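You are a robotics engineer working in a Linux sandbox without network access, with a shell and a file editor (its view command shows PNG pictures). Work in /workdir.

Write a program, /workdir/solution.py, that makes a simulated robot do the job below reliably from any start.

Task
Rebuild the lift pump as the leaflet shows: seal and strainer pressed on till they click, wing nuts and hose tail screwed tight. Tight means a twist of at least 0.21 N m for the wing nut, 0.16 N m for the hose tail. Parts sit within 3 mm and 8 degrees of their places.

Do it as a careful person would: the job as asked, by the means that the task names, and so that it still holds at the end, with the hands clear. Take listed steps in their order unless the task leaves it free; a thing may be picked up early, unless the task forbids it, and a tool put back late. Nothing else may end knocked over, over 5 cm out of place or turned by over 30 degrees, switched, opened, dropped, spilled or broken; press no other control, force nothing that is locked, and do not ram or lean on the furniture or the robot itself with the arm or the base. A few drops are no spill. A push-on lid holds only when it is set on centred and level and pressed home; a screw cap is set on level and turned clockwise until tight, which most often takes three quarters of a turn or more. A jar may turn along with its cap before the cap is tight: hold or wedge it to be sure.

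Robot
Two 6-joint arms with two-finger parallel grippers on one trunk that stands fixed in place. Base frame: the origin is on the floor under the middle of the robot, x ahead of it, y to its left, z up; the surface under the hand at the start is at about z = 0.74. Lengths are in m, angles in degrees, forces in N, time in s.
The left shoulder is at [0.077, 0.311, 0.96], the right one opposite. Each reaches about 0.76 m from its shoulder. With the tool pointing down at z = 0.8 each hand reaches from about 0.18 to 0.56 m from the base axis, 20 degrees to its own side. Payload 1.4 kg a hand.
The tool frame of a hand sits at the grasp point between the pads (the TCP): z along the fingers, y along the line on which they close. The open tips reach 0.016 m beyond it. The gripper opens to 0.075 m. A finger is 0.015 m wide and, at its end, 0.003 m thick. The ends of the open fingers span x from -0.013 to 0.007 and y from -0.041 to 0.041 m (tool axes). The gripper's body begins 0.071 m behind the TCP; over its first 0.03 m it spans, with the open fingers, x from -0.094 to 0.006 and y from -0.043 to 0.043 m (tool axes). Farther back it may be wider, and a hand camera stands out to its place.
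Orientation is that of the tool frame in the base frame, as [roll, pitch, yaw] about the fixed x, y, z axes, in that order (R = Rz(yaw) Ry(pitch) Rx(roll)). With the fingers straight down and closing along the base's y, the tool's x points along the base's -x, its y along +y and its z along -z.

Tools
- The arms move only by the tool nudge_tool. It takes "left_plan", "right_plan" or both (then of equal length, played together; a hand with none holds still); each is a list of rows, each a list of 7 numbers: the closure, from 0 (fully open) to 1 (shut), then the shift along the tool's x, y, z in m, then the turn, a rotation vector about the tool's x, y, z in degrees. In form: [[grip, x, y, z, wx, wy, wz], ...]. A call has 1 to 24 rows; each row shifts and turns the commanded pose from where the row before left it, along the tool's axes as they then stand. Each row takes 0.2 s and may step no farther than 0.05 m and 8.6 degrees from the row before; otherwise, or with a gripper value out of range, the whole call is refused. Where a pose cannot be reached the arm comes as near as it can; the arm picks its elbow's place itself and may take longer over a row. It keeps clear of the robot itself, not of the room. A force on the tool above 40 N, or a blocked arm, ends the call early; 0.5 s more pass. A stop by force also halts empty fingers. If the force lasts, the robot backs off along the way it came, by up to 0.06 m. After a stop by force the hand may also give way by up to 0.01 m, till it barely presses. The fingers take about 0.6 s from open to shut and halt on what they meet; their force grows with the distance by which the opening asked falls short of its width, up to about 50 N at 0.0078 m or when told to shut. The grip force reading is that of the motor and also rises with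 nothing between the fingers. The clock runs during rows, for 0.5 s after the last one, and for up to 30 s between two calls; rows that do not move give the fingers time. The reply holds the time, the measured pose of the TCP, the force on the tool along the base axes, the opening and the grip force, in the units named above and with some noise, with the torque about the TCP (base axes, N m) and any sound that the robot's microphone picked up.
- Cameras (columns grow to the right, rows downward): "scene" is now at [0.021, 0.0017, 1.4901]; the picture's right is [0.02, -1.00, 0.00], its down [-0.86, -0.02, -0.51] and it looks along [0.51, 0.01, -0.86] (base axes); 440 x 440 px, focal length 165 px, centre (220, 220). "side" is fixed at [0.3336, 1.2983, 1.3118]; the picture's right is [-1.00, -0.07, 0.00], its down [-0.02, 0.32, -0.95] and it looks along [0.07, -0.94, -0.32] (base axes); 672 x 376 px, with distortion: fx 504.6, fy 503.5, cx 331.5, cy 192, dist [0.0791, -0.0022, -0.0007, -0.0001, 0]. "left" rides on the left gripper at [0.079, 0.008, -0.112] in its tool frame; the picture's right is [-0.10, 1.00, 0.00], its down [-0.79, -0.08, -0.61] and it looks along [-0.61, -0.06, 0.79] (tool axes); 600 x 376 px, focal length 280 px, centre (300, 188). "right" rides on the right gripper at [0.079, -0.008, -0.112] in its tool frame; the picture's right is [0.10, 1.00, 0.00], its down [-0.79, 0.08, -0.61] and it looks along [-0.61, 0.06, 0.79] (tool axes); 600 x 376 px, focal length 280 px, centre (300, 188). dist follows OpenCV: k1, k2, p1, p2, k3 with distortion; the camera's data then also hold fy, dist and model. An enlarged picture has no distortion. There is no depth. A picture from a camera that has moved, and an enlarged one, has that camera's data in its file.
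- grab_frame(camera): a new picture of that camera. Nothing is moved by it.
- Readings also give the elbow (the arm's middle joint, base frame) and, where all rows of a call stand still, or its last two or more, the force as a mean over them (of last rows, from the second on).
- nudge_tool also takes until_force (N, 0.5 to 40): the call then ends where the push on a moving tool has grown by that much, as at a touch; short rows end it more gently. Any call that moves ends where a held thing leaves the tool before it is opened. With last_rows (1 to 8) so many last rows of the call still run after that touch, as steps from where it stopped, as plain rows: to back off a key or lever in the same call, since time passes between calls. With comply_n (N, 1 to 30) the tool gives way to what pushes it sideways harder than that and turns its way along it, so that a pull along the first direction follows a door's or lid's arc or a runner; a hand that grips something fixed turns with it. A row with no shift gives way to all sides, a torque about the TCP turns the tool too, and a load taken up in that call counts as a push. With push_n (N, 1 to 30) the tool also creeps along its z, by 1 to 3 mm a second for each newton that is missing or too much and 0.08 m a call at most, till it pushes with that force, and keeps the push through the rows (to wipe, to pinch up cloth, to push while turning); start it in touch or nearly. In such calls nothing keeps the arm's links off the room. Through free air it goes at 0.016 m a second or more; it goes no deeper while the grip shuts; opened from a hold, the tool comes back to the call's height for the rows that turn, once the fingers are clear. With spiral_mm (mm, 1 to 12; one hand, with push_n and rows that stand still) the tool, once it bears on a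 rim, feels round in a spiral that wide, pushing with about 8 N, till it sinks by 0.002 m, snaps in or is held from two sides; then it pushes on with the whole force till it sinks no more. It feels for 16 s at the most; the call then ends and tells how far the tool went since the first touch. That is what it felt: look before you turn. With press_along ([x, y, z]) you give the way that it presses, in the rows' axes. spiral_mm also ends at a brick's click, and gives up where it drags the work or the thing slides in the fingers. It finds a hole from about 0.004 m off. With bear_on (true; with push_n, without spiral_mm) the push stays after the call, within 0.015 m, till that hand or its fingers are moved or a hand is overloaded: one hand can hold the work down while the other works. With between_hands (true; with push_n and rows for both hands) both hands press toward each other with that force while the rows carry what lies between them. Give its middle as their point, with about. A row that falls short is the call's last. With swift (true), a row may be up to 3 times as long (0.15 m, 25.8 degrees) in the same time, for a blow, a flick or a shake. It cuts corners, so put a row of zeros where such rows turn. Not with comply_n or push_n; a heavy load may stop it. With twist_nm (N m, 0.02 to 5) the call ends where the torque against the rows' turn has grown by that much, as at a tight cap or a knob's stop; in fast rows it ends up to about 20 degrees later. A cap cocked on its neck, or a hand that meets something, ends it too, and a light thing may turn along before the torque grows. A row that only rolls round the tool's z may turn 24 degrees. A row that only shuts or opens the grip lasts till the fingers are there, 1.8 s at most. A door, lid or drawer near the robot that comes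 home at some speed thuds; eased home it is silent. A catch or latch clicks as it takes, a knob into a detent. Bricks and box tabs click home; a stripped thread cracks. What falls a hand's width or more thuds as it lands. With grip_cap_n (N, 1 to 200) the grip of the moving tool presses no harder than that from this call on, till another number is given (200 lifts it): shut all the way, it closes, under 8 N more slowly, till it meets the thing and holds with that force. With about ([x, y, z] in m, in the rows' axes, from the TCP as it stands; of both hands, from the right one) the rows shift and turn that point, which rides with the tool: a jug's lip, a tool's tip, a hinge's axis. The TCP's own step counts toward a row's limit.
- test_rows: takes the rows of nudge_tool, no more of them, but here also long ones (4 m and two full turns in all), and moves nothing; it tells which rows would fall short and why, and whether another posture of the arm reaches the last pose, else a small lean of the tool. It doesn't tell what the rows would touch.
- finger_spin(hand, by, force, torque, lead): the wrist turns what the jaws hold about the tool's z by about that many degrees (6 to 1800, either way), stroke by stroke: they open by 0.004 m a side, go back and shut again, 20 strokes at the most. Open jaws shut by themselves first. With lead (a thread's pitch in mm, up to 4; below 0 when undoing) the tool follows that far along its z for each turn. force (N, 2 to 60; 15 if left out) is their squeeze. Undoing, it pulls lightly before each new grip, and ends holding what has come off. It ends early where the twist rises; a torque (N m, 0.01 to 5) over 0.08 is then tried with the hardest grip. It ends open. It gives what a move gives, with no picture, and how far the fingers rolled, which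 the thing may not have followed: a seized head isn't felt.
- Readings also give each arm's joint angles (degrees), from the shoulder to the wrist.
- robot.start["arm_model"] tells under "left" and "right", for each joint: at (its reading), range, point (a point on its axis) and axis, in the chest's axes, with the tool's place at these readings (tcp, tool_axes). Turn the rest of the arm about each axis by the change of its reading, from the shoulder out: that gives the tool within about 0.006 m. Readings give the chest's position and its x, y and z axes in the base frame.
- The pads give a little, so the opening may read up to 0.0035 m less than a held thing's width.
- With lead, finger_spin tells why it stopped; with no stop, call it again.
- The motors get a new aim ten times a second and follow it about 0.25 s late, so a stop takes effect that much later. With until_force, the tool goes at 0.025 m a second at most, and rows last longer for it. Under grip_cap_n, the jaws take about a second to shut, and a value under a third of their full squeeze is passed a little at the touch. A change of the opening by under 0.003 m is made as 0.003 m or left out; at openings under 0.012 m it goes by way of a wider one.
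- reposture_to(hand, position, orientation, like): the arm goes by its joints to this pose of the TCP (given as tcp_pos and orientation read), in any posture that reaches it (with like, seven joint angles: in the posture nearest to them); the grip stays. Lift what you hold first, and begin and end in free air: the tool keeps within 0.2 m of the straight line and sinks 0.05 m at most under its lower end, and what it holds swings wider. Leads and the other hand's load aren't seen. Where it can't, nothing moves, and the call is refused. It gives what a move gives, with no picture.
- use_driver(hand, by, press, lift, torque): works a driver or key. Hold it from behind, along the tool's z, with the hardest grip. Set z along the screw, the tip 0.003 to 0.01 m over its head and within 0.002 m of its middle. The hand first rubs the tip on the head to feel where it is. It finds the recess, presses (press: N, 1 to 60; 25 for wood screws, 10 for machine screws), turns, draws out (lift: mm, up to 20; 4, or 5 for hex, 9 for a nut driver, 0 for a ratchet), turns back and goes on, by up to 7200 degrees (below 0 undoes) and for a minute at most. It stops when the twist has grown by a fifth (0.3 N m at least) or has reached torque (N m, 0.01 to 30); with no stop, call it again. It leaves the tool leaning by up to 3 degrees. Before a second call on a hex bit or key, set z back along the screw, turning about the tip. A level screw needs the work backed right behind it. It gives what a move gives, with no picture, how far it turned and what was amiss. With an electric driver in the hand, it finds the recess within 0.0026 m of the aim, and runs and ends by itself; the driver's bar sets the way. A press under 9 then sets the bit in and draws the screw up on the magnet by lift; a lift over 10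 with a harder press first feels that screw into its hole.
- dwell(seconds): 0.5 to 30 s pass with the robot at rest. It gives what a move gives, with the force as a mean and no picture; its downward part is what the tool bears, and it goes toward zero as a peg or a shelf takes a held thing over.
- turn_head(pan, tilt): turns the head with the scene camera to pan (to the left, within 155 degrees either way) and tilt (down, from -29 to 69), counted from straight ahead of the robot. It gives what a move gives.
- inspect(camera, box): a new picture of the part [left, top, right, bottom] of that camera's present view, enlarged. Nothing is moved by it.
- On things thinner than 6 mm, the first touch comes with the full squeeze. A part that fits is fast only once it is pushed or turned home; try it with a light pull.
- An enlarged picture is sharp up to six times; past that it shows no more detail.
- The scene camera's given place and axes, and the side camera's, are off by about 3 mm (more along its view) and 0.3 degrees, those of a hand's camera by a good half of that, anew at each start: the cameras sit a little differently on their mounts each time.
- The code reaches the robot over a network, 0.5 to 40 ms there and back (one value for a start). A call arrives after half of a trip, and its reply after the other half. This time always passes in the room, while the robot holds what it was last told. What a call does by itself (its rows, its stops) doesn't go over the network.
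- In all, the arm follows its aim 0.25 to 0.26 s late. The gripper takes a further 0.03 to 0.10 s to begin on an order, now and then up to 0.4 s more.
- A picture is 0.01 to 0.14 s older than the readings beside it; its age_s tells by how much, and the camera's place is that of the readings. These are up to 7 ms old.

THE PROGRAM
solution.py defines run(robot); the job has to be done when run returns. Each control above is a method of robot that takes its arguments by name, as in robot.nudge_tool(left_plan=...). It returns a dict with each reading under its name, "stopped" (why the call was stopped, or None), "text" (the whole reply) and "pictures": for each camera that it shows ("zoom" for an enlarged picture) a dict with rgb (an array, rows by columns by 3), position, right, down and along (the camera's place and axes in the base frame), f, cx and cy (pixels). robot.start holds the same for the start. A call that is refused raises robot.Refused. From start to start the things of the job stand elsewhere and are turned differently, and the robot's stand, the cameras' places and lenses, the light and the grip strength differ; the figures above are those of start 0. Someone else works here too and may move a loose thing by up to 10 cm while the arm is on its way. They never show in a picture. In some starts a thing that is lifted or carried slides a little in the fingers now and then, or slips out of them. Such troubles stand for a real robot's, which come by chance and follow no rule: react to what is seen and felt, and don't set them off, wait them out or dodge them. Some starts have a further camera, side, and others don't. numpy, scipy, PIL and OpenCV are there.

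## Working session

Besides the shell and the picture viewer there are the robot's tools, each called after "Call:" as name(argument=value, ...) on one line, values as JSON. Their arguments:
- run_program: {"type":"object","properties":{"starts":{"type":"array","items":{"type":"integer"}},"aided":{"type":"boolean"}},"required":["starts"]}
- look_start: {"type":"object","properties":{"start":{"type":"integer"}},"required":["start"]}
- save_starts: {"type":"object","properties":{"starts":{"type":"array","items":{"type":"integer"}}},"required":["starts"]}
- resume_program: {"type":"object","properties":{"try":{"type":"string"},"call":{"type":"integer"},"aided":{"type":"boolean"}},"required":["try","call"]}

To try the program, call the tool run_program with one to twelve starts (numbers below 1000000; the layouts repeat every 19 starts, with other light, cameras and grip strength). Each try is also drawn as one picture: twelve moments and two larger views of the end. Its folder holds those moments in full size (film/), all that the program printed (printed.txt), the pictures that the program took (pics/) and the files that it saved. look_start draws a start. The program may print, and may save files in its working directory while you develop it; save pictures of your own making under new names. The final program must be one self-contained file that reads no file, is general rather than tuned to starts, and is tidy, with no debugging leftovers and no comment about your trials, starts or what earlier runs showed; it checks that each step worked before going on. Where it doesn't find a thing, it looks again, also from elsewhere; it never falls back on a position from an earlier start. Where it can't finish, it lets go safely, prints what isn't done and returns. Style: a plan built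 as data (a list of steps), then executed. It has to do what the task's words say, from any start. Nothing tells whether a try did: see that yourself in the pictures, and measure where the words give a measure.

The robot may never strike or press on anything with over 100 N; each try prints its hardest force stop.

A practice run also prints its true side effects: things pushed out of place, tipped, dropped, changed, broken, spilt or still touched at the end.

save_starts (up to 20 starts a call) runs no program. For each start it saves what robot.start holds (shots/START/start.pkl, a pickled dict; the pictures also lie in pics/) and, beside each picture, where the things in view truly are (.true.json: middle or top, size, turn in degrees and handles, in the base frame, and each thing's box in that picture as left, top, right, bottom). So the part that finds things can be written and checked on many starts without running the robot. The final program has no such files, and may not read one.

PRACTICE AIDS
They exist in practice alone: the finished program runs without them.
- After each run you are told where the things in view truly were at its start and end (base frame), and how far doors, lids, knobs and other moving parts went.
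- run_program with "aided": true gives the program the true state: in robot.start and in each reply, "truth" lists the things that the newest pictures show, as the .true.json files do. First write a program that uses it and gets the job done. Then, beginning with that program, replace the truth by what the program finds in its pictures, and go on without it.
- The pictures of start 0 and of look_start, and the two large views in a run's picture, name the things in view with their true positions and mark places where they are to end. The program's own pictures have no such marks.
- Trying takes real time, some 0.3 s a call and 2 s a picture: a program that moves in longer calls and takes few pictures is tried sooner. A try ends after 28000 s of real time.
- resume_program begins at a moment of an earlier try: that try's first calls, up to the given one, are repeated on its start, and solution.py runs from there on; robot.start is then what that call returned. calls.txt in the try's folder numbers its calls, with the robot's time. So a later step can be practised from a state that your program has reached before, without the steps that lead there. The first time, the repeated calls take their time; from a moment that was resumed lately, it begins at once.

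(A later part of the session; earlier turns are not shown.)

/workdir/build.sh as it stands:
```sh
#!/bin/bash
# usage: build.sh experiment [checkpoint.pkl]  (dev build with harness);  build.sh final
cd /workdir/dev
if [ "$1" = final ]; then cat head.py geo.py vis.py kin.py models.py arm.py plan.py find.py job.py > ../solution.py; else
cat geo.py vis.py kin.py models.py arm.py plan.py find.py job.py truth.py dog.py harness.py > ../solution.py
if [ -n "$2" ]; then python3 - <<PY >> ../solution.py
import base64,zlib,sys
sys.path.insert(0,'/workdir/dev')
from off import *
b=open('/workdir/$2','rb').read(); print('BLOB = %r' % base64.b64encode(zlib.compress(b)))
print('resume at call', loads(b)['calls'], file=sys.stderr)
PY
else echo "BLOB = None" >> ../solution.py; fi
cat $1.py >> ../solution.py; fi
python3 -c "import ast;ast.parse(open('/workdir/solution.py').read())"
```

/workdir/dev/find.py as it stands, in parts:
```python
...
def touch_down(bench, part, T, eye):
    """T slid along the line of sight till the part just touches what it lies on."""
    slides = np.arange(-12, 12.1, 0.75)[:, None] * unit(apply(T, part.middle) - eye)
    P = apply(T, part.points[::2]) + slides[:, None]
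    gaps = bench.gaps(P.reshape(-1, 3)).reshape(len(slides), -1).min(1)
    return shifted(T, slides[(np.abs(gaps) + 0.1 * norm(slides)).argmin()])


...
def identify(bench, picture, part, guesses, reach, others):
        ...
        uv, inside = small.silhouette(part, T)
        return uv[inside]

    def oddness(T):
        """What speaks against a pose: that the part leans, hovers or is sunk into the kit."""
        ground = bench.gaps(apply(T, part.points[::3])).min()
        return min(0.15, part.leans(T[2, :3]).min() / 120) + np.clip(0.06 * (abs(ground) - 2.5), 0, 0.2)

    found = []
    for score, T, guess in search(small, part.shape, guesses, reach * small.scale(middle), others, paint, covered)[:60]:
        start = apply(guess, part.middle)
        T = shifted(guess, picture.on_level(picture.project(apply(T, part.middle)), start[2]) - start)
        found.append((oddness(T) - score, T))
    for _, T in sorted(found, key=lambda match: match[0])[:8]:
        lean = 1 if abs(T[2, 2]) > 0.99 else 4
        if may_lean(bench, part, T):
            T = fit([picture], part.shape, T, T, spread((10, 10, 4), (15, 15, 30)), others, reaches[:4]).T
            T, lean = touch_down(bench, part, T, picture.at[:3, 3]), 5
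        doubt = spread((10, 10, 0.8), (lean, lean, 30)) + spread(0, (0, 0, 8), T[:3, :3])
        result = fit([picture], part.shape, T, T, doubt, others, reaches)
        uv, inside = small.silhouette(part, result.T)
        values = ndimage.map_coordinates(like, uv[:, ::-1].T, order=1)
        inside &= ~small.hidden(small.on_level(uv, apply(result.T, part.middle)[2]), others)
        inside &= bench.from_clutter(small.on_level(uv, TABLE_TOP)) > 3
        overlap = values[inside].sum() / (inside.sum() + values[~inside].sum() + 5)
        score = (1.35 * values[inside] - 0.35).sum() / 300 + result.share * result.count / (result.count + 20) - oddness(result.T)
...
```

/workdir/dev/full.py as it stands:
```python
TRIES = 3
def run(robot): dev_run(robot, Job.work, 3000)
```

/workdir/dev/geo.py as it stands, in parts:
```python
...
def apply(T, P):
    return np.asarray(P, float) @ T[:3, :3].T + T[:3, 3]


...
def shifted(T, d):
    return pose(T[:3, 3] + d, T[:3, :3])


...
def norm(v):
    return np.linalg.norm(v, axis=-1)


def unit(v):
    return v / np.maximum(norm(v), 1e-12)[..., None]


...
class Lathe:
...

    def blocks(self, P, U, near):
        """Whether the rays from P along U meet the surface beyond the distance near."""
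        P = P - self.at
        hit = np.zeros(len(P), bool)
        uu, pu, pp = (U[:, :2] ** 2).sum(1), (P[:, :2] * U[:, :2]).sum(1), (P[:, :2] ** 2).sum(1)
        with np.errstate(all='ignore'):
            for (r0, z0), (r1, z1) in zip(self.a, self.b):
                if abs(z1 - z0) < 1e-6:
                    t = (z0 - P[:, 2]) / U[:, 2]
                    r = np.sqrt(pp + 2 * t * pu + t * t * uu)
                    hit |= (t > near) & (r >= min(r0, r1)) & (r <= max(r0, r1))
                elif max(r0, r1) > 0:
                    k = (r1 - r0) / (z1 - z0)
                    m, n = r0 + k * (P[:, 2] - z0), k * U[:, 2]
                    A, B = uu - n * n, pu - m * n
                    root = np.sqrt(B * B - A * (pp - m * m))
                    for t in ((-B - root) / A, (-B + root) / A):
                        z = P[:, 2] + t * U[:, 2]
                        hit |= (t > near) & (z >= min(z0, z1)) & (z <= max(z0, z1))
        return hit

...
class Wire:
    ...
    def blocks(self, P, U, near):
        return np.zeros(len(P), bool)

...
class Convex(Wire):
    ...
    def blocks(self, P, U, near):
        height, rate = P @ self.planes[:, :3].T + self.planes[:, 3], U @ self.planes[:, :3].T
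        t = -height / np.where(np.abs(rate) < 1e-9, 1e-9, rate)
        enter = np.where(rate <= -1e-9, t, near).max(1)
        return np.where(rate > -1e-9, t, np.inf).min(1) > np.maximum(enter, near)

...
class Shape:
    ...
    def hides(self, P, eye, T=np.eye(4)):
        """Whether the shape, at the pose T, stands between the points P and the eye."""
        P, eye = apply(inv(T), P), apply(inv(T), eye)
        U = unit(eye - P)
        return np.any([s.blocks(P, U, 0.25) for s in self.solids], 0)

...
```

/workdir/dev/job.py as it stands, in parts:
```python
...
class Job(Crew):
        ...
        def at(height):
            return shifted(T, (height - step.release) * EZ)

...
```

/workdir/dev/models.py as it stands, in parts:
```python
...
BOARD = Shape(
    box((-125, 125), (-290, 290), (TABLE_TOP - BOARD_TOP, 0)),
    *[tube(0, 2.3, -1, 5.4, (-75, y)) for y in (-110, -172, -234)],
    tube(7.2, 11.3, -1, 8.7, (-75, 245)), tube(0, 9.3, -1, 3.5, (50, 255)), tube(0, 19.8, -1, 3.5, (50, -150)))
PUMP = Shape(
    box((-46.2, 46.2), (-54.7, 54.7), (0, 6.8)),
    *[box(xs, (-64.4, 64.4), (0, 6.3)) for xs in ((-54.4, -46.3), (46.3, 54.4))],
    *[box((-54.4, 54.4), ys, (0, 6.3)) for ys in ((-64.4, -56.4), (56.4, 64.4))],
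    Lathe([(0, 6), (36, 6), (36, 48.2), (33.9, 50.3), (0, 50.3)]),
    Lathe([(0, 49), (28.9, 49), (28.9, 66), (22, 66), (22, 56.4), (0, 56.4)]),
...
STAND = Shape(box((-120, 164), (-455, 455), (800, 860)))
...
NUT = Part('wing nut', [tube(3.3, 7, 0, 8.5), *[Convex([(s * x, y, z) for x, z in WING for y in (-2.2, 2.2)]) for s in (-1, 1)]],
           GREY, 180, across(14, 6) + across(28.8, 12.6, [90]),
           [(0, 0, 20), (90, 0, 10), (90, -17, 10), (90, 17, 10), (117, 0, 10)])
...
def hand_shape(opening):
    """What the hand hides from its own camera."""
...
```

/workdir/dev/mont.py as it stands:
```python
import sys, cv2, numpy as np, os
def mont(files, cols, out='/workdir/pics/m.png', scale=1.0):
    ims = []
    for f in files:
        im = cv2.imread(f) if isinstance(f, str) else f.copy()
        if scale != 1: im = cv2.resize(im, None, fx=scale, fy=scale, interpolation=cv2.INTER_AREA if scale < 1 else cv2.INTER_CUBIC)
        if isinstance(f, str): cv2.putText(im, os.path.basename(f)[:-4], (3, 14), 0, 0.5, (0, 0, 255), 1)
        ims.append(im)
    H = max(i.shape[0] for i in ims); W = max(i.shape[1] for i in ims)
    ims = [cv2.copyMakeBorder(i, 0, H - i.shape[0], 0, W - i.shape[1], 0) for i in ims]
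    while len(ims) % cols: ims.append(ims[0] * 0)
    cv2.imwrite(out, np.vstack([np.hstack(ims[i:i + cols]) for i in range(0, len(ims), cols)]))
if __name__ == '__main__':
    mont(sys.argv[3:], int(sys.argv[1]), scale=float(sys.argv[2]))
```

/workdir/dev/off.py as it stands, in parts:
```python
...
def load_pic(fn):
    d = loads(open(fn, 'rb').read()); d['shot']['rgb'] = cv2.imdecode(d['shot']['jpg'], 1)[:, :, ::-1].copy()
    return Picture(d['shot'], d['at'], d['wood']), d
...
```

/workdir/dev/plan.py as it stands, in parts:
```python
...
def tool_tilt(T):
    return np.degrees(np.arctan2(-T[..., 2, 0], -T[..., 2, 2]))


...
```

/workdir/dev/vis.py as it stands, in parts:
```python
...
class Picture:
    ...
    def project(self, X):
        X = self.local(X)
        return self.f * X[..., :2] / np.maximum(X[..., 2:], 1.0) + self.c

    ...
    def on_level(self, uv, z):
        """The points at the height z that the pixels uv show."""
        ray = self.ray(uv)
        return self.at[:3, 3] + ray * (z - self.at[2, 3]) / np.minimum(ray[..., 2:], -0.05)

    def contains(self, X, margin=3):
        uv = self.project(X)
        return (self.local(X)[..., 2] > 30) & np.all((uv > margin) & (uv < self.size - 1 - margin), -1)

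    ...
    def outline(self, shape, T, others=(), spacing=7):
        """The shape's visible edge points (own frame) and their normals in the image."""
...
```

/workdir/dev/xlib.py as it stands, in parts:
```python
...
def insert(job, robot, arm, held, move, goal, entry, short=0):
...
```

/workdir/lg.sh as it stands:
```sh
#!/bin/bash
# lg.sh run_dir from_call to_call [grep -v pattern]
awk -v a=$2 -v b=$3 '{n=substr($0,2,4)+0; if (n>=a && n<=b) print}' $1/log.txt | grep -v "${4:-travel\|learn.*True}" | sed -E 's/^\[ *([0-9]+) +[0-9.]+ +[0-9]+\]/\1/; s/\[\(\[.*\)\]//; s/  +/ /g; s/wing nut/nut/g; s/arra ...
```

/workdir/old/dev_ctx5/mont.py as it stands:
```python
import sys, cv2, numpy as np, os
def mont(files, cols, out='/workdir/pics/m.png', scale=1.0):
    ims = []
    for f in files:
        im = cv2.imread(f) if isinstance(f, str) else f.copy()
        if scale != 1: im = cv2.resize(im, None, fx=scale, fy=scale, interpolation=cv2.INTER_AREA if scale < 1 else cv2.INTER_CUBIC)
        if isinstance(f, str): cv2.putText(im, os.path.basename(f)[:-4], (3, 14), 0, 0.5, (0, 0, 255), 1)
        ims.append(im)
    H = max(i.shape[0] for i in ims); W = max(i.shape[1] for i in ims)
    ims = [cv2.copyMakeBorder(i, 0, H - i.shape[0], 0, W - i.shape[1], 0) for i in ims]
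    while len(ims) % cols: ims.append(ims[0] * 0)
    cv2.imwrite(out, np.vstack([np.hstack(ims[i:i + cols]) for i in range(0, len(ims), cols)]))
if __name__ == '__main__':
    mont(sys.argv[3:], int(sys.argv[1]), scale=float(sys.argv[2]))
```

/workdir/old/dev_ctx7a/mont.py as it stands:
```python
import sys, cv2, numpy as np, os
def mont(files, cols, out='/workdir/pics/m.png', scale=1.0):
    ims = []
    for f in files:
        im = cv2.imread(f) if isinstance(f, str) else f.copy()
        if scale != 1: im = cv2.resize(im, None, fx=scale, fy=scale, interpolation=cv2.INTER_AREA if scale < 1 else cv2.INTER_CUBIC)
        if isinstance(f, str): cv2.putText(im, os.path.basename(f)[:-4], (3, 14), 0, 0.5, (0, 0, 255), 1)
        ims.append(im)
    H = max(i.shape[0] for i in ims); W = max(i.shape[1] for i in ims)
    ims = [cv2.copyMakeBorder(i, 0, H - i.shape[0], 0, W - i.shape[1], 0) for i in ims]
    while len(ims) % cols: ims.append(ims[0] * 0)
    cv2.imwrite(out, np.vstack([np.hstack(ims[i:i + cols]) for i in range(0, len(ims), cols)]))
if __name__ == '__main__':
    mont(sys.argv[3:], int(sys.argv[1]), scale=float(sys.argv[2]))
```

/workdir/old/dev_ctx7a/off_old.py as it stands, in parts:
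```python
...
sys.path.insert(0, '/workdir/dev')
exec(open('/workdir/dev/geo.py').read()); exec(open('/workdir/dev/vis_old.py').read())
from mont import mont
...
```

View /workdir/pics/m.png

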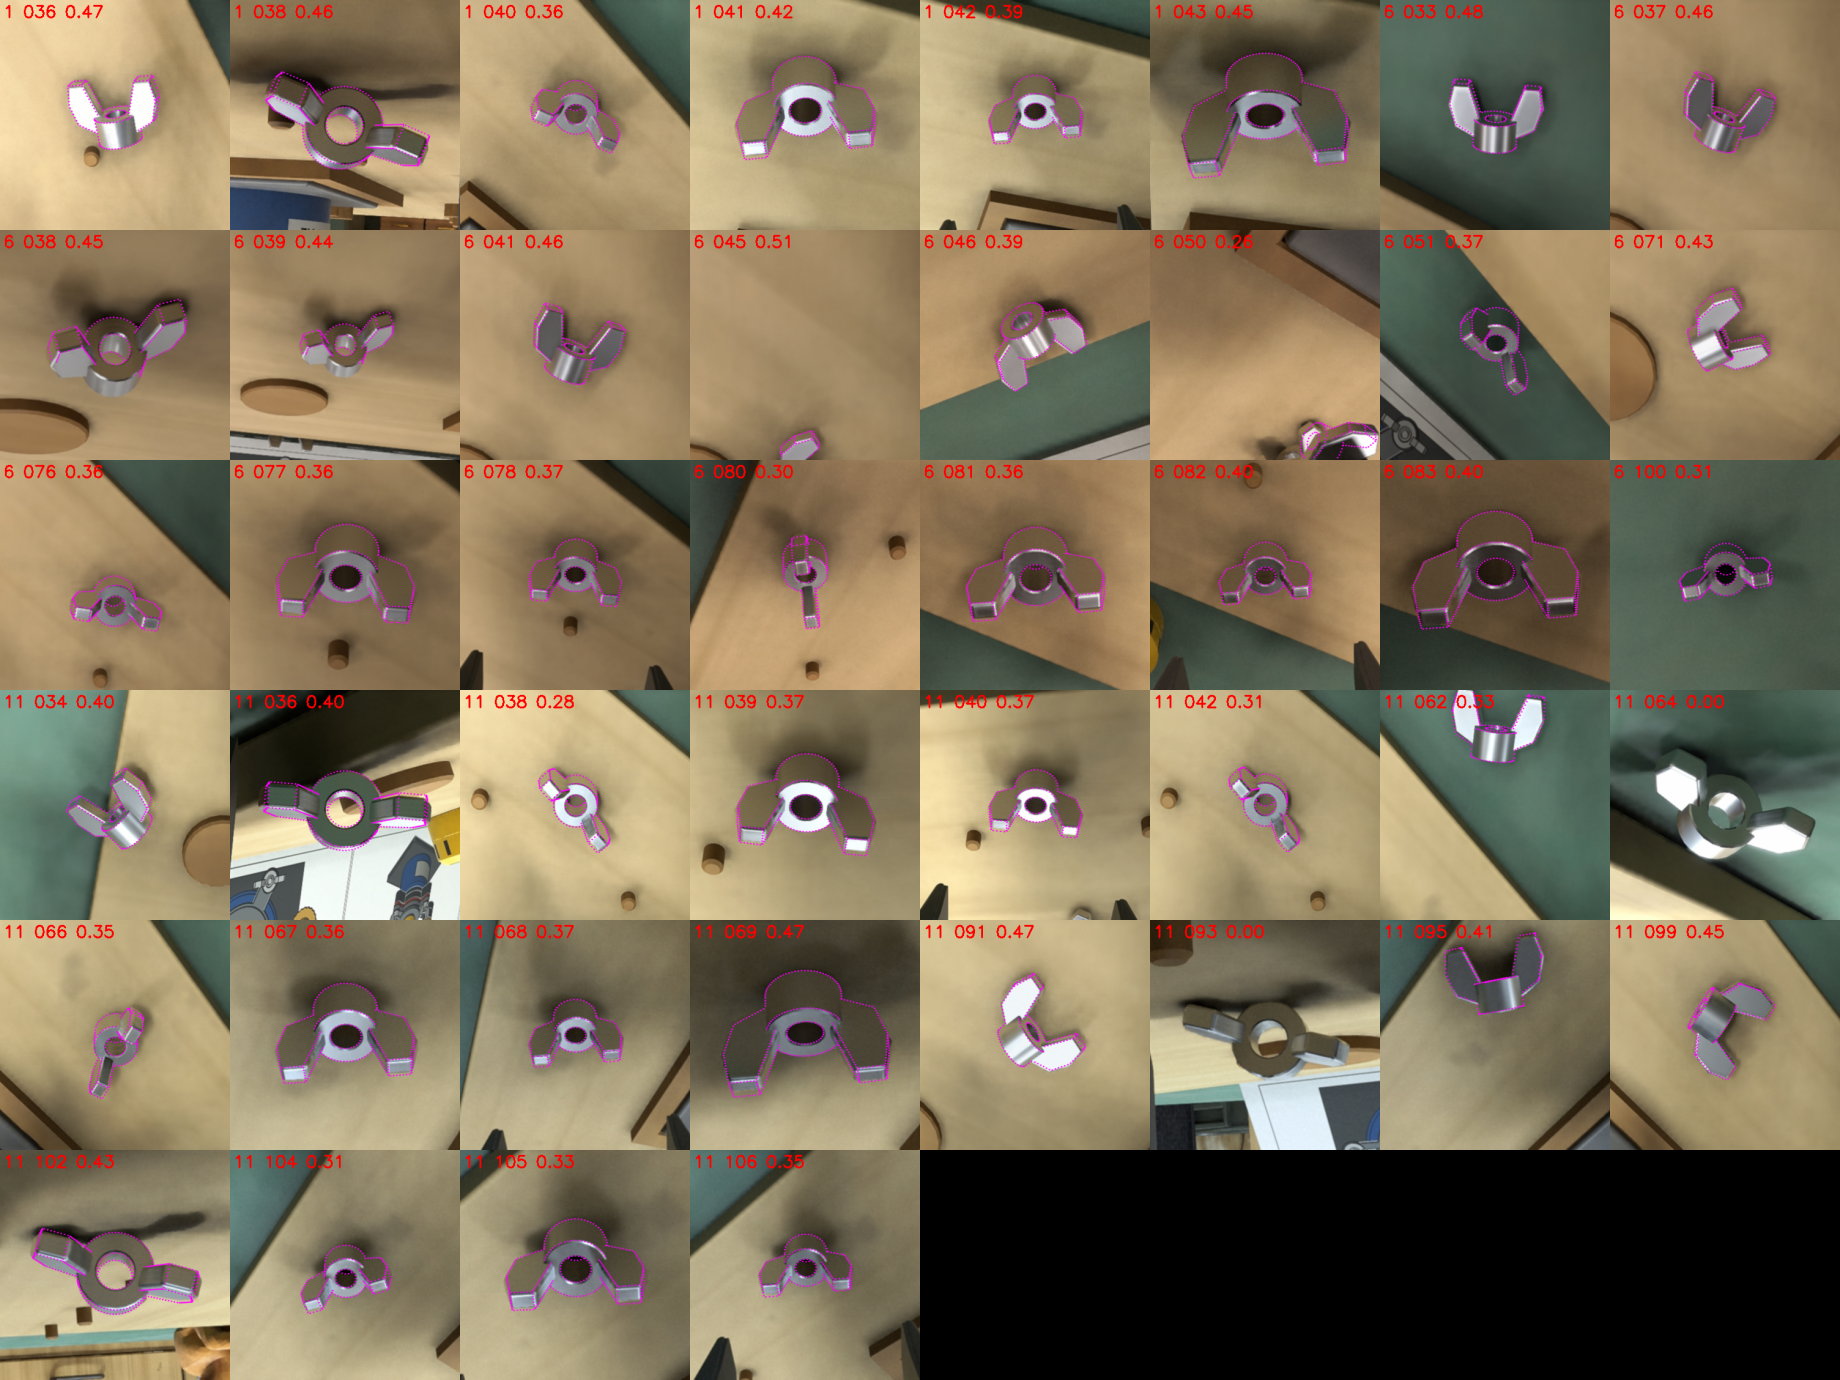

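```bash
cd /workdir; python3 - <<'EOF'
def sub(fn, a, b, n=1):
    s = open(fn).read(); assert s.count(a) >= 1, (fn, a); assert n != 1 or s.count(a) == 1, (fn, a, s.count(a)); open(fn, 'w').write(s.replace(a, b))
sub('dev/find.py', """        start = apply(guess, part.middle)
        T = shifted(guess, picture.on_level(picture.project(apply(T, part.middle)), start[2]) - start)
""", """        ray, start = apply(T, part.middle) - eye, apply(guess, part.middle) - eye
        level = ray * (1, 1, 100)
        T = shifted(guess, ray * (level @ start) / (level @ ray) - start)
""")
sub('dev/find.py', "    found = []\n    for score, T, guess in", "    found, eye = [], picture.at[:3, 3]\n    for score, T, guess in")
sub('dev/find.py', "touch_down(bench, part, T, picture.at[:3, 3]), 5", "touch_down(bench, part, T, eye), 5")
EOF
OMP_NUM_THREADS=1 python3 t45.py runs/028_start11/o{064,093,036,091,062}_sightwing*.pkl runs/028_start1/o012*.pkl runs/028_start1/o*sight{seal,gask,cover}*.pkl; cat t42.py | head -30; printf 'TRIES = 5\ndef run(robot): dev_run(robot, Job.work, 3400)\n' > dev/full.py; ./build.sh full
```

```text
028_start11/o064_sightwingnut.pkl 0.00/0.00/-1.00 tilt 91 roll -17 [292.49 -51.83 746.14] 0.0s NO
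028_start11/o093_sightwingnut.pkl 0.00/0.00/-1.00 tilt 90 roll -18 [ 427.48 -107.96  760.96] 0.0s NO
028_start11/o036_sightwingnut.pkl 0.41/0.20/0.34 tilt 91 roll -22 [ 476.22 -265.13  760.57] 3.2s OK
028_start11/o091_sightwingnut.pkl 0.47/0.68/0.72 0.47/0.68/0.71 tilt 90 roll -13 [ 427.24 -108.2   760.98] 1.0s OK
028_start11/o062_sightwingnut.pkl 0.04/0.14/-0.06 0.33/0.80/0.66 tilt 94 roll -3 [292.39 -51.35 746.1 ] 0.9s OK
028_start1/o012_sightimpeller.pkl 0.24/0.87/1.04 0.47/0.87/1.29 tilt 0 roll 0 [422.37 246.1  769.  ] 1.7s OK
028_start1/o004_sightseal.pkl 0.32/0.81/1.11 0.62/0.79/1.33 tilt 0 roll -0 [422.09 181.25 764.92] 1.1s OK
028_start1/o022_sightgasket.pkl 0.70/0.77/0.89 0.70/0.76/0.89 tilt 0 roll 0 [532.46 241.11 764.03] 0.6s OK
028_start1/o029_sightcover.pkl 0.49/0.72/0.75 0.42/0.49/0.59 tilt 0 roll 0 [ 584.13 -158.94  766.16] 1.3s OK
import sys; sys.path.insert(0,'/workdir/dev')
from vw import *
from sc import mosaic
ims = []; STATES = {}
def survey(bench, p):
    others = [(PUMP, bench.board), (STAND, np.eye(4))]
    out = []
    for part, n in ((COVER, 1), (GASKET, 1), (IMPELLER, 1), (STRAINER, 1), (TAIL, 1), (POPPET, 1), (SEAL, 1), (NUT, 3)):
        t0 = time.time()
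        found = spot(bench, p, part, others, blobs(bench, p, part, others)[:n + 2])
        for k, s in enumerate(found):
            out.append((part, s, k < n, time.time() - t0))
        others += [(part.shape, s.T) for s in found[:n]]
    return out
for i in [int(a) for a in sys.argv[1].split(',')]:
    if i < 19:
        p, truth = mosaic(i); T = find_board(p, []); L = upright(T); L[2, 3] = BOARD_TOP; p = p.but(at=L @ inv(T) @ p.at)
    else:
        D = pickle.load(open(all_views()[i], 'rb')); L = D['board']; p = Picture(D['scene']['shot'], D['scene']['at']); truth = D['truth']
    bench = Bench(L); p.wood = wood_colour(p, L); bench.map_table(p)
    out = survey(bench, p)
    print('==', i, L[:3, 3])
    for part, s, kept, t in out:
        m = apply(s.T, part.middle)
        c = [(norm(np.array(x['centre']) * 1000 - m), x) for x in truth if NAMES.get(x['name']) is part]
        d, x = min(c, key=lambda a: a[0]) if c else (999, dict(tilt=-1))
        if kept and (d > 14 or abs(angle_between(s.T[:3, 2], EZ) - x['tilt']) > 12 or s.merit < 0.9) or not kept and d < 25: print('  %-9s %s sh %.2f ov %.2f sc %.2f d %3.0f tilt %3.0f/%3d %.1fs' % (part.name, '*' if kept else ' ', s.share, s.overlap, s.score, d, angle_between(s.T[:3, 2], EZ), x['tilt'], t), '<<<' if d > 16 or not kept else '')
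        elif not kept and s.merit > 0.8: print('      (false %s sh %.2f ov %.2f)' % (part.name, s.share, s.overlap))
    im = draw(p, [(part.shape, s.T) for part, s, kept, t in out if kept])
    edge = bench.MAP[np.abs(bench.open_ground) < 6]
```

```bash
cd /workdir; cat > /tmp/d.py <<'EOF'
import sys; sys.path.insert(0,'/workdir/dev')
from off import *
for n in ('064','093'):
    p, d = load_pic(f'runs/028_start11/o{n}_sightwingnut.pkl'); e = d['extra']; T = e['T']; m = apply(T, NUT.middle)
    print(p.contains(m), p.project(m), p.at[:3,3], m, tool_tilt(e['tool']))
    for name, o in dict(hand=(hand_shape(e['opening']), e['tool']), stand=(STAND, np.eye(4)), pump=(PUMP, e['bench'].board), board=(BOARD, e['bench'].board)).items():
        print(name, len(p.outline(NUT.shape, T, [o])[0]), end='; ')
    print()
EOF
python3 /tmp/d.py
```

```text
True [296.33 187.75] [ 228.15 -174.88  793.5 ] [292.49 -51.83 746.14] 39.66531099662604
hand 259; stand 0; pump 259; board 259; 
True [302.47 189.5 ] [298.61 -42.28 781.45] [ 427.48 -107.96  760.96] 49.93921319147273
hand 267; stand 0; pump 267; board 267; 
```

```bash
cd /workdir; python3 - <<'EOF'
def sub(fn, a, b, n=1):
    s = open(fn).read(); assert s.count(a) >= 1, (fn, a); assert n != 1 or s.count(a) == 1, (fn, a, s.count(a)); open(fn, 'w').write(s.replace(a, b))
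g = 'dev/geo.py'
sub(g, "def blocks(self, P, U, near):", "def blocks(self, P, U, near, far):", 0)
sub(g, "meet the surface beyond the distance near.", "meet the surface between the distances near and far.")
sub(g, "hit |= (t > near) & (r >=", "hit |= (t > near) & (t < far) & (r >=")
sub(g, "hit |= (t > near) & (z >=", "hit |= (t > near) & (t < far) & (z >=")
sub(g, "return np.where(rate > -1e-9, t, np.inf).min(1) > np.maximum(enter, near)", "return np.minimum(np.where(rate > -1e-9, t, np.inf).min(1), far) > np.maximum(enter, near)")
sub(g, """        U = unit(eye - P)
        return np.any([s.blocks(P, U, 0.25) for s in self.solids], 0)""", """        U, far = unit(eye - P), norm(eye - P)
        return np.any([s.blocks(P, U, 0.25, far) for s in self.solids], 0)""")
EOF
OMP_NUM_THREADS=1 python3 t45.py runs/028_start11/o{064,093,036,091,062}_sightwing*.pkl; OMP_NUM_THREADS=1 timeout 550 python3 t42.py 1,14,15,16,0,7 2>&1 | tail -30; ./build.sh full
```

```text
028_start11/o064_sightwingnut.pkl 0.42/0.44/0.54 0.43/0.44/0.55 tilt 90 roll -19 [292.53 -50.5  746.4 ] 1.1s OK
028_start11/o093_sightwingnut.pkl 0.42/0.19/0.37 0.41/0.20/0.35 tilt 89 roll -19 [ 428.36 -108.03  761.3 ] 1.1s OK
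028_start11/o036_sightwingnut.pkl 0.41/0.20/0.34 tilt 91 roll -22 [ 476.22 -265.13  760.57] 3.3s OK
028_start11/o091_sightwingnut.pkl 0.47/0.68/0.72 0.47/0.68/0.71 tilt 90 roll -13 [ 427.24 -108.2   760.98] 1.0s OK
028_start11/o062_sightwingnut.pkl 0.04/0.14/-0.06 0.33/0.80/0.66 tilt 94 roll -3 [292.39 -51.35 746.1 ] 1.0s OK
== 1 [497.31  65.92 754.  ]
  poppet    * sh 0.72 ov 0.83 sc 0.82 d  21 tilt   1/  0 1.2s <<<
      (false wing nut sh 0.56 ov 0.25)
  found 10 time 30
== 14 [490.59 -33.4  754.  ]
  wing nut  * sh 0.62 ov 0.69 sc 0.76 d   4 tilt 117/ 90 7.0s 
  found 10 time 23
== 15 [542.69  20.26 754.  ]
  poppet    * sh 0.64 ov 0.82 sc 0.75 d  22 tilt   1/  0 1.2s <<<
  found 10 time 30
== 16 [343.5   20.41 754.  ]
  hose tail * sh 0.60 ov 0.84 sc 0.94 d  18 tilt   1/  0 3.6s <<<
  wing nut  * sh 0.66 ov 0.77 sc 0.75 d   1 tilt 105/ 90 7.9s 
  found 9 time 28
== 0 [502.47  20.55 754.  ]
  gasket    * sh 0.63 ov 0.68 sc 0.77 d  15 tilt   0/  0 0.5s 
  wing nut  * sh 0.42 ov 0.46 sc 0.41 d  14 tilt 119/117 13.8s 
  found 10 time 34
== 7 [347.74  18.38 754.  ]
  found 10 time 28
Traceback (most recent call last):
  File "/workdir/t42.py", line 36, in <module>
    sheet(ims, 3, 640, 400, '/workdir/pics/m%s.png' % sys.argv[2]); pickle.dump(STATES, open('/workdir/states%s.pkl' % sys.argv[2], 'wb'))
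                                                      ~~~~~~~~^^^
IndexError: list index out of range
```

Call:
run_program(starts=[38,52,53,54], aided=true)

```text
start 38: the program ran to its end; ended at 1164 s after 806 calls; force stops 0; side effects: none; picture: runs/029_start38/film.png
truly, at the start (base frame, m): pump impeller middle [0.42, 0.2, 0.769], turned -90.0 degrees; pump gasket middle [0.53, 0.184, 0.764], turned -90.0 degrees; pump cover middle [0.346, -0.003, 0.761], turned 7.0 degrees; valve poppet middle [0.463, 0.265, 0.773], turned -56.0 degrees; shaft seal middle [0.42, 0.135, 0.765], turned -90.0 degrees; wing nut middle [0.634, -0.166, 0.746], turned 55.0 degrees; wing nut middle [0.576, -0.045, 0.761], turned -156.0 degrees; wing nut middle [0.373, -0.25, 0.761], turned 33.0 degrees; inlet strainer middle [0.566, -0.254, 0.765], turned 16.0 degrees; hose tail middle [0.355, 0.33, 0.758], turned 46.0 degrees; orange t-shirt middle [0.634, -0.422, 0.777], its own corners (two of the hem, then the upper outer ends) [[0.562, -0.421, 0.741], [0.633, -0.408, 0.742], [0.686, -0.511, 0.741], [0.585, -0.348, 0.742]], the middle of its top edge [0.723, -0.433, 0.745], 18% lying open
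truly, at the end (base frame, m): pump impeller middle [0.495, 0.02, 0.826], turned -93.0 degrees; pump gasket middle [0.495, 0.009, 0.822], turned -90.0 degrees; pump cover middle [0.346, -0.003, 0.761], turned 7.0 degrees; valve poppet middle [0.463, 0.265, 0.773], turned -56.0 degrees; shaft seal middle [0.495, 0.02, 0.814], turned -90.0 degrees; wing nut middle [0.457, 0.042, 0.84], turned 142.0 degrees; wing nut middle [0.495, -0.024, 0.84], turned -172.0 degrees; wing nut middle [0.533, 0.042, 0.84], turned 106.0 degrees; inlet strainer middle [0.492, 0.019, 0.839], turned 41.0 degrees; hose tail middle [0.355, 0.33, 0.758], turned 46.0 degrees; orange t-shirt middle [0.634, -0.422, 0.777], its own corners (two of the hem, then the upper outer ends) [[0.562, -0.421, 0.741], [0.633, -0.408, 0.742], [0.686, -0.511, 0.741], [0.585, -0.348, 0.742]], the middle of its top edge [0.723, -0.433, 0.745], 18% lying open
Trouble: the arm fell short
Trouble: the strainer is not home
Trouble: there is no view of that place
Trouble: there is no view of that place
Trouble: there is no view of that place
Trouble: there is no view of that place
Not done: strainer, poppet, hose tail

start 52: the program ran to its end; ended at 1235 s after 866 calls; force stops 0; side effects: none; picture: runs/029_start52/film.png
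truly, at the start (base frame, m): pump impeller middle [0.42, 0.15, 0.769], turned -90.0 degrees; pump gasket middle [0.53, 0.134, 0.764], turned -90.0 degrees; pump cover middle [0.545, -0.191, 0.766], turned -90.0 degrees; valve poppet middle [0.604, 0.201, 0.773], turned 5.0 degrees; shaft seal middle [0.42, 0.085, 0.765], turned -90.0 degrees; wing nut middle [0.397, -0.359, 0.747], turned -176.0 degrees; wing nut middle [0.403, -0.271, 0.761], turned 108.0 degrees; wing nut middle [0.608, -0.031, 0.761], turned -142.0 degrees; inlet strainer middle [0.598, 0.043, 0.765], turned -133.0 degrees; hose tail middle [0.426, 0.303, 0.758], turned 2.0 degrees; pump motor middle [0.495, -0.02, 0.797], turned -90.0 degrees; lift pump kit board middle [0.495, -0.03, 0.753], turned -90.0 degrees
truly, at the end (base frame, m): pump impeller middle [0.495, -0.03, 0.826], turned -95.0 degrees; pump gasket middle [0.495, -0.04, 0.822], turned -90.0 degrees; pump cover middle [0.495, -0.04, 0.836], turned -90.0 degrees; valve poppet middle [0.495, 0.032, 0.833], turned -9.0 degrees; shaft seal middle [0.495, -0.03, 0.814], turned -102.0 degrees; wing nut middle [0.533, -0.008, 0.84], turned 45.0 degrees; wing nut middle [0.457, -0.008, 0.842], turned -43.0 degrees; wing nut middle [0.495, -0.074, 0.84], turned -169.0 degrees; inlet strainer middle [0.495, -0.029, 0.849], turned -132.0 degrees; hose tail middle [0.495, 0.032, 0.848], turned 4.0 degrees; orange t-shirt middle [0.634, -0.472, 0.777], its own corners (two of the hem, then the upper outer ends) [[0.562, -0.471, 0.741], [0.633, -0.458, 0.742], [0.686, -0.561, 0.741], [0.585, -0.398, 0.742]], the middle of its top edge [0.723, -0.483, 0.745], 18% lying open
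Trouble: the arm fell short
Trouble: stopped in row 4 (right hand): the held thing left the tool; the commanded pose is now the measured one
Trouble: stopped in row 17 (right hand): the held thing left the tool; the commanded pose is now the measured one
Trouble: stopped in row 11 (right hand): the held thing left the tool; the commanded pose is now the measured one
Trouble: the fingers missed the hose tail
The pump is rebuilt.

start 53: the program ran to its end; ended at 283 s after 167 calls; force stops 0; side effects: none; picture: runs/029_start53/film.png
truly, at the start (base frame, m): pump impeller middle [0.47, 0.2, 0.769], turned -90.0 degrees; pump gasket middle [0.58, 0.184, 0.764], turned -90.0 degrees; pump cover middle [0.392, -0.032, 0.757], turned 78.0 degrees; valve poppet middle [0.654, 0.324, 0.759], turned -160.0 degrees; shaft seal middle [0.47, 0.135, 0.765], turned -90.0 degrees; wing nut middle [0.404, -0.141, 0.747], turned -18.0 degrees; wing nut middle [0.63, -0.249, 0.761], turned -76.0 degrees; wing nut middle [0.501, -0.201, 0.761], turned -112.0 degrees; inlet strainer middle [0.361, -0.229, 0.751], turned 104.0 degrees; hose tail middle [0.618, 0.268, 0.772], turned 111.0 degrees; pump motor middle [0.545, 0.03, 0.797], turned -90.0 degrees; lift pump kit board middle [0.545, 0.02, 0.753], turned -90.0 degrees
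truly, at the end (base frame, m): pump impeller middle [0.47, 0.2, 0.769], turned -90.0 degrees; pump gasket middle [0.58, 0.184, 0.764], turned -90.0 degrees; pump cover middle [0.392, -0.032, 0.757], turned 78.0 degrees; valve poppet middle [0.654, 0.324, 0.759], turned -160.0 degrees; shaft seal middle [0.47, 0.135, 0.765], turned -90.0 degrees; wing nut middle [0.404, -0.141, 0.747], turned -18.0 degrees; wing nut middle [0.63, -0.249, 0.761], turned -76.0 degrees; wing nut middle [0.501, -0.201, 0.761], turned -112.0 degrees; inlet strainer middle [0.361, -0.229, 0.751], turned 104.0 degrees; hose tail middle [0.618, 0.268, 0.772], turned 111.0 degrees; orange t-shirt middle [0.684, -0.422, 0.777], its own corners (two of the hem, then the upper outer ends) [[0.612, -0.421, 0.741], [0.683, -0.408, 0.742], [0.736, -0.511, 0.741], [0.635, -0.348, 0.742]], the middle of its top edge [0.773, -0.433, 0.745], 18% lying open
Trouble: the right camera does not find the pump
Trouble: the right camera does not find the pump
Trouble: the right camera does not find the pump
Trouble: the right camera does not find the pump
Trouble: the right camera does not find the pump
Not done: seal, impeller, gasket, cover, wing nut, wing nut, wing nut, strainer, poppet, hose tail

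start 54: the program ran to its end; ended at 1686 s after 1008 calls; force stops 0; side effects: none; picture: runs/029_start54/film.png
truly, at the start (base frame, m): pump impeller middle [0.27, 0.2, 0.769], turned -90.0 degrees; pump gasket middle [0.38, 0.184, 0.764], turned -90.0 degrees; pump cover middle [0.388, -0.243, 0.766], turned -106.0 degrees; valve poppet middle [0.304, 0.365, 0.759], turned 46.0 degrees; shaft seal middle [0.27, 0.135, 0.765], turned -90.0 degrees; wing nut middle [0.462, 0.118, 0.761], turned 9.0 degrees; wing nut middle [0.234, -0.062, 0.761], turned -76.0 degrees; wing nut middle [0.169, 0.032, 0.747], turned 100.0 degrees; inlet strainer middle [0.511, -0.03, 0.751], turned -139.0 degrees; hose tail middle [0.462, 0.331, 0.758], turned 40.0 degrees; pump motor middle [0.345, 0.03, 0.797], turned -90.0 degrees; lift pump kit board middle [0.345, 0.02, 0.753], turned -90.0 degrees; lift pump leaflet middle [0.629, -0.004, 0.873], turned -95.0 degrees
truly, at the end (base frame, m): pump impeller middle [0.345, 0.02, 0.826], turned -92.0 degrees; pump gasket middle [0.344, 0.009, 0.822], turned -90.0 degrees; pump cover middle [0.345, 0.009, 0.836], turned -90.0 degrees; valve poppet middle [0.304, 0.365, 0.759], turned 46.0 degrees; shaft seal middle [0.345, 0.02, 0.814], turned -93.0 degrees; wing nut middle [0.345, -0.024, 0.841], turned 13.0 degrees; wing nut middle [0.383, 0.042, 0.84], turned 137.0 degrees; wing nut middle [0.169, 0.032, 0.747], turned 100.0 degrees; inlet strainer middle [0.487, 0.088, 0.751], turned -142.0 degrees; hose tail middle [0.423, 0.411, 0.758], turned 39.0 degrees; orange t-shirt middle [0.484, -0.422, 0.777], its own corners (two of the hem, then the upper outer ends) [[0.413, -0.421, 0.741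], [0.483, -0.408, 0.742], [0.536, -0.511, 0.741], [0.435, -0.347, 0.742]], the middle of its top edge [0.573, -0.433, 0.745], 18% lying open; pump motor middle [0.345, 0.03, 0.797], turned -90.0 degrees; lift pump kit board middle [0.345, 0.02, 0.753], turned -90.0 degrees; lift pump leaflet middle [0.626, 0.142, 0.873], turned -107.0 degrees
Trouble: the wing nut is not where it was
Trouble: the wing nut is not where it was
Trouble: the wing nut is not where it was
Trouble: the wing nut is not where it was
Trouble: no wing nut is to be found
Trouble: no wing nut is to be found
Trouble: the wing nut cannot be got at
Not done: wing nut, strainer, poppet, hose tail
```

```bash
cd /workdir; for s in 38 52 53 54; do echo "=== $s"; grep '!!\|STEP\|END' runs/029_start$s/log.txt | grep -v "torque grew" | sed -E 's/  +/ /g' | cut -c1-130; done
```

```text
=== 38
[ 39 61.6 117] STEP 0 seal again 0
[ 83 109.7 177] STEP 1 impeller again 0
[ 128 157.4 251] STEP 2 gasket again 0
[ 155 182.5 290] STEP 3 cover again 0
[ 166 198.1 306] !! run Stopped the arm fell short
[ 171 205.2 311] STEP 3 cover again 1
[ 174 208.8 314] STEP 4 wing nut again 0
[ 364 502.8 899] STEP 5 wing nut again 0
[ 532 765.0 1399] STEP 6 wing nut again 0
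[ 693 1013.6 1828] STEP 7 strainer again 0
[ 722 1048.5 1869] !! carry_out Trouble the strainer is not home
[ 725 1054.0 1873] STEP 7 strainer again 1
[ 741 1074.4 1901] !! locate Trouble there is no view of that place
[ 744 1078.8 1903] STEP 7 strainer again 2
[ 763 1103.7 1939] !! locate Trouble there is no view of that place
[ 766 1108.5 1942] STEP 7 strainer again 3
[ 785 1133.3 1976] !! locate Trouble there is no view of that place
[ 788 1137.7 1979] STEP 7 strainer again 4
[ 803 1159.1 2010] !! locate Trouble there is no view of that place
[ 806 1163.6 2012] END
=== 52
[ 41 62.3 107] STEP 0 seal again 0
[ 84 104.1 165] STEP 1 impeller again 0
[ 129 153.3 249] STEP 2 gasket again 0
[ 157 179.8 293] STEP 3 cover again 0
[ 187 211.8 336] STEP 4 wing nut again 0
[ 306 414.7 899] STEP 5 wing nut again 0
[ 354 476.8 989] !! run Stopped the arm fell short
[ 366 493.4 1002] STEP 5 wing nut again 1
[ 380 516.2 1037] !! run Stopped stopped in row 4 (right hand): the held thing left the tool; the commanded pose is now the measur
[ 384 523.2 1046] STEP 5 wing nut again 2
[ 511 730.8 1570] STEP 6 wing nut again 0
[ 541 775.8 1634] !! run Stopped stopped in row 17 (right hand): the held thing left the tool; the commanded pose is now the measu
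[ 545 781.5 1638] STEP 6 wing nut again 1
[ 640 944.5 1909] !! run Stopped stopped in row 11 (right hand): the held thing left the tool; the commanded pose is now the measu
[ 645 951.6 1920] STEP 6 wing nut again 2
[ 691 1020.8 2148] STEP 7 strainer again 0
[ 736 1070.1 2222] STEP 8 poppet again 0
[ 763 1095.8 2262] STEP 9 hose tail again 0
[ 775 1109.9 2274] !! take Trouble the fingers missed the hose tail
[ 779 1115.2 2278] STEP 9 hose tail again 1
[ 866 1235.0 2567] END
=== 53
[ 167 283.4 422] END
=== 54
[ 41 63.7 115] STEP 0 seal again 0
[ 84 112.6 173] STEP 1 impeller again 0
[ 129 158.1 248] STEP 2 gasket again 0
[ 156 183.9 288] STEP 3 cover again 0
[ 184 214.8 334] STEP 4 wing nut again 0
[ 309 426.1 891] STEP 5 wing nut again 0
[ 341 480.0 969] !! carry_out Trouble the wing nut is not where it was
[ 344 485.8 972] STEP 5 wing nut again 1
[ 420 609.3 1151] !! carry_out Trouble the wing nut is not where it was
[ 423 615.3 1155] STEP 5 wing nut again 2
[ 558 836.8 1686] STEP 6 wing nut again 0
[ 619 951.9 1799] !! carry_out Trouble the wing nut is not where it was
[ 622 957.1 1802] STEP 6 wing nut again 1
[ 676 1054.0 1899] !! carry_out Trouble the wing nut is not where it was
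[ 680 1061.0 1904] STEP 6 wing nut again 2
[ 842 1372.3 2231] !! locate Trouble no wing nut is to be found
[ 845 1377.8 2234] STEP 6 wing nut again 3
[ 986 1643.3 2535] !! locate Trouble no wing nut is to be found
[ 989 1648.6 2539] STEP 6 wing nut again 4
[1005 1674.3 2582] !! carry_out Trouble the wing nut cannot be got at
[1008 1686.1 2590] END
```

```bash
cd /workdir; W=210 ./lg.sh runs/029_start53 0 50 xxx | head -40
```

```text
10 SURVEY board [546.89 18.98 754. ] -0.1 o001
10 cover mid [388.6 -46.4 766.2] tilt 7 yaw 47
10 gasket mid [582.7 194.3 763.8] tilt 0 yaw -0
10 impeller mid [472.3 199.4 768.5] tilt 0 yaw 2
10 strainer mid [ 362.6 -229.9 751. ] tilt 180 yaw 1
10 hose tail mid [617.7 265.8 775.5] tilt 1 yaw -2
10 poppet mid [657. 323.8 759. ] tilt 1 yaw -14
10 seal mid [472.6 134.5 764.8] tilt 0 yaw -0
10 nut mid [ 407.2 -143. 746.8] tilt 91 yaw -24
10 nut mid [ 502.6 -202.4 761. ] tilt 90 yaw -112
10 nut mid [ 631.6 -250.9 760.9] tilt 91 yaw -79
10 runners-up [('cover', ([807., 144., 752.])), ('impeller', ([804., 136., 748.])), ('impeller', ([ 402., -150., 750.])), ('strainer', ([ 404., -238., 763.])), ('hose tail', ([471., 269., 767.])), ('seal', ([39
10 travel left p [537.1 77. 902. ] yaw -80 tilt 30 side 0
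12 learn left True 0.65 n136 [ 0. 0. -0. 0. 0. -0.] q3 47 
14 learn left True 0.73 n1233 [ 0.04 -2.42 4.07 -0.59 -1.22 0.3 ] q3 47 o002
14 travel left p [460.6 70. 892. ] yaw -30 tilt 45 side 0
17 learn left True 0.66 n1293 [-0.18 -0.03 0.89 -0.17 -0.18 0.05] q3 113 
17 travel left p [481.6 31.2 908.5] yaw -10 tilt 30 side 0
20 learn left True 0.73 n1264 [-0.02 -0.41 -0.65 -0.03 0.07 0.01] q3 74 
20 travel left p [520.4 58.2 918.4] yaw -55 tilt 20 side 0
23 learn left True 0.71 n1201 [ 0.21 -0.45 -0.53 0.02 -0.03 -0.07] q3 32 
24 travel right p [464. -36.7 892.3] yaw 33 tilt 45 side 0
27 learn right True 0.67 n137 [-0. -0. 0. 0. -0. 0.] q3 108 
29 learn right True 0.59 n1071 [-3.51 5.28 12.15 1.39 -3.55 -0.55] q3 108 o003
29 travel right p [482.8 3. 908.6] yaw 13 tilt 30 side 0
32 learn right True 0.68 n1161 [ 0.09 0.07 -2.12 -0.13 0.01 -0.28] q3 62 
32 RECOVER
43 SURVEY board [546.97 19.09 754. ] -0.0 o004
43 cover mid [390.4 -43.7 760. ] tilt 11 yaw 43
43 gasket mid [582.8 194.4 763.8] tilt 0 yaw -0
43 impeller mid [472.4 199.5 768.5] tilt 0 yaw 3
43 strainer mid [ 362.6 -229.8 751. ] tilt 180 yaw 1
43 hose tail mid [617.6 265.8 775.3] tilt 2 yaw -2
43 poppet mid [656.9 323.8 759. ] tilt 1 yaw 1
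43 seal mid [472.7 134.6 764.7] tilt 0 yaw 0
43 nut mid [ 407.1 -142.9 746.8] tilt 90 yaw -23
43 nut mid [ 631.7 -250.8 760.9] tilt 91 yaw -78
43 nut mid [ 502.8 -202.4 761. ] tilt 90 yaw -113
43 runners-up [('cover', ([800., 135., 752.])), ('cover', ([461., 199., 773.])), ('impeller', ([797., 133., 748.])), ('impeller', ([ 403., -143., 758.])), ('strainer', ([ 404., -216., 764.])), ('hose tail', ([ 
43 travel left p [537.2 77.1 902. ] yaw -80 tilt 30 side 0
```

```bash
cd /workdir; W=220 ./lg.sh runs/029_start38 155 174 xxx; grep -a "short" runs/029_start38/log.txt runs/029_start52/log.txt | cut -c1-420; grep "on seat" runs/029_start{38,52,54}/log.txt runs/028_*/log.txt | grep -v "wing nut True\|tail True" | sed -E 's/.*start([0-9]+).*on seat/\1/; s/\[.*//' | awk '{k=$2 " " $(NF-1); a[k]=a[k] " " $NF} END {for (k in a) print k, a[k]}' | sort
```

```text
155 on seat gasket True 0.69 [ 0.15 0.48 0.14 0.03 -0.02 -0.22] . ] yaw -30 tilt 19 side 0 o027
155 STEP 3 cover again 0
155 LOCATE cover
156 travel left p [332.7 2.9 851.9] yaw -47 tilt 10 side 0
159 learn left True 0.57 n692 [-0.43 0.55 -0.34 0.08 0.06 -0.01] q3 88 
160 sight True cover mid [338.4 -2.8 758.2] tilt 13 yaw 91 moved [ 2.51 1.22 -6.12 5. -10.12 -0.29] ['0.26/0.72/0.51', '0.35/0.71/0.56'] o028
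160 choose ('right', 'p [330.5 -4.5 773.1] yaw 16 tilt 43 side -2', 'w 28/44', ([ 1, 0, 11]), 'direct', '', 'c4 0.6s')
161 travel right p [330.5 -4.5 818.1] yaw 16 tilt 43 side -2
164 sight True cover mid [336.7 -2. 759.4] tilt 13 yaw 91 moved [-1.65 0.88 1.14 0.37 -0.2 -0.37] ['0.42/0.68/0.56'] o029
164 choose ('right', 'p [328.7 -3.7 774.2] yaw 15 tilt 43 side -2', 'w 28/44', ([ 1, 0, 11]), 'direct', '', 'c4 0.0s')
164 TAKE cover mid [336.7 -2. 759.4] tilt 13 yaw 91
166 <nudge_tool {}> right hand out of reach, approached as far as the arm can: row 1 (row 1: the arm would meet the robot's body; short by 0.006 m and 0.0 degrees)
166 !! run Stopped the arm fell short
166 RECOVER
171 STEP 3 cover again 1
171 travel right p [477.8 -12.8 923.4] yaw 61 tilt 30 side 0
173 learn right True 0.65 n589 [-0.08 0.12 0.54 0.03 -0.11 -0. ] q3 75 
174 on seat cover True 0.28 [-0.08 0.1 -6.05 -0.27 -0.04 -0.25] 3. ] yaw 61 tilt 30 side 0 [] o030
174 STEP 4 nut again 0
174 LOCATE nut
174 travel right p [544.3 -61.8 845.4] yaw 26 tilt 30 side 0
runs/029_start38/log.txt:[ 166  198.1  306]        <nudge_tool {}> right hand out of reach, approached as far as the arm can: row 1 (row 1: the arm would meet the robot's body; short by 0.006 m and 0.0 degrees)
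runs/029_start38/log.txt:[ 166  198.1  306]    !! run Stopped the arm fell short
runs/029_start52/log.txt:[ 354  476.8  989]         <nudge_tool {}> right hand out of reach, approached as far as the arm can: row 1 (row 1: the arm can't take that pose from this posture; short by 0.0 m and 3.0 degrees)
runs/029_start52/log.txt:[ 354  476.8  989]     !! run Stopped the arm fell short
cover True  0.28 0.59 0.65 0.68 0.65 0.50 0.62
gasket True  0.69 0.75 0.69 0.70 0.64 0.65 0.65
hose False  0.13
impeller True  0.44 0.47 0.44 0.47 0.52 0.47 0.46 0.23 0.47 0.48 0.49 0.47 0.48 0.33 0.45 0.47 0.49
poppet True  0.73 0.75 0.57 0.49 0.60
seal True  0.55 0.61 0.43 0.50 0.41 0.55 0.63 0.63 0.51 0.53 0.50 0.53 0.49 0.54
strainer False  0.17 0.09 0.07 0.07 0.10
strainer True  0.43 0.38 0.41 0.44 0.44 0.39 0.37 0.43
wing False  0.19 0.14 0.16 0.20 0.20 0.16 0.16 0.16 0.11 0.14 0.14 0.15 0.15 0.13
```

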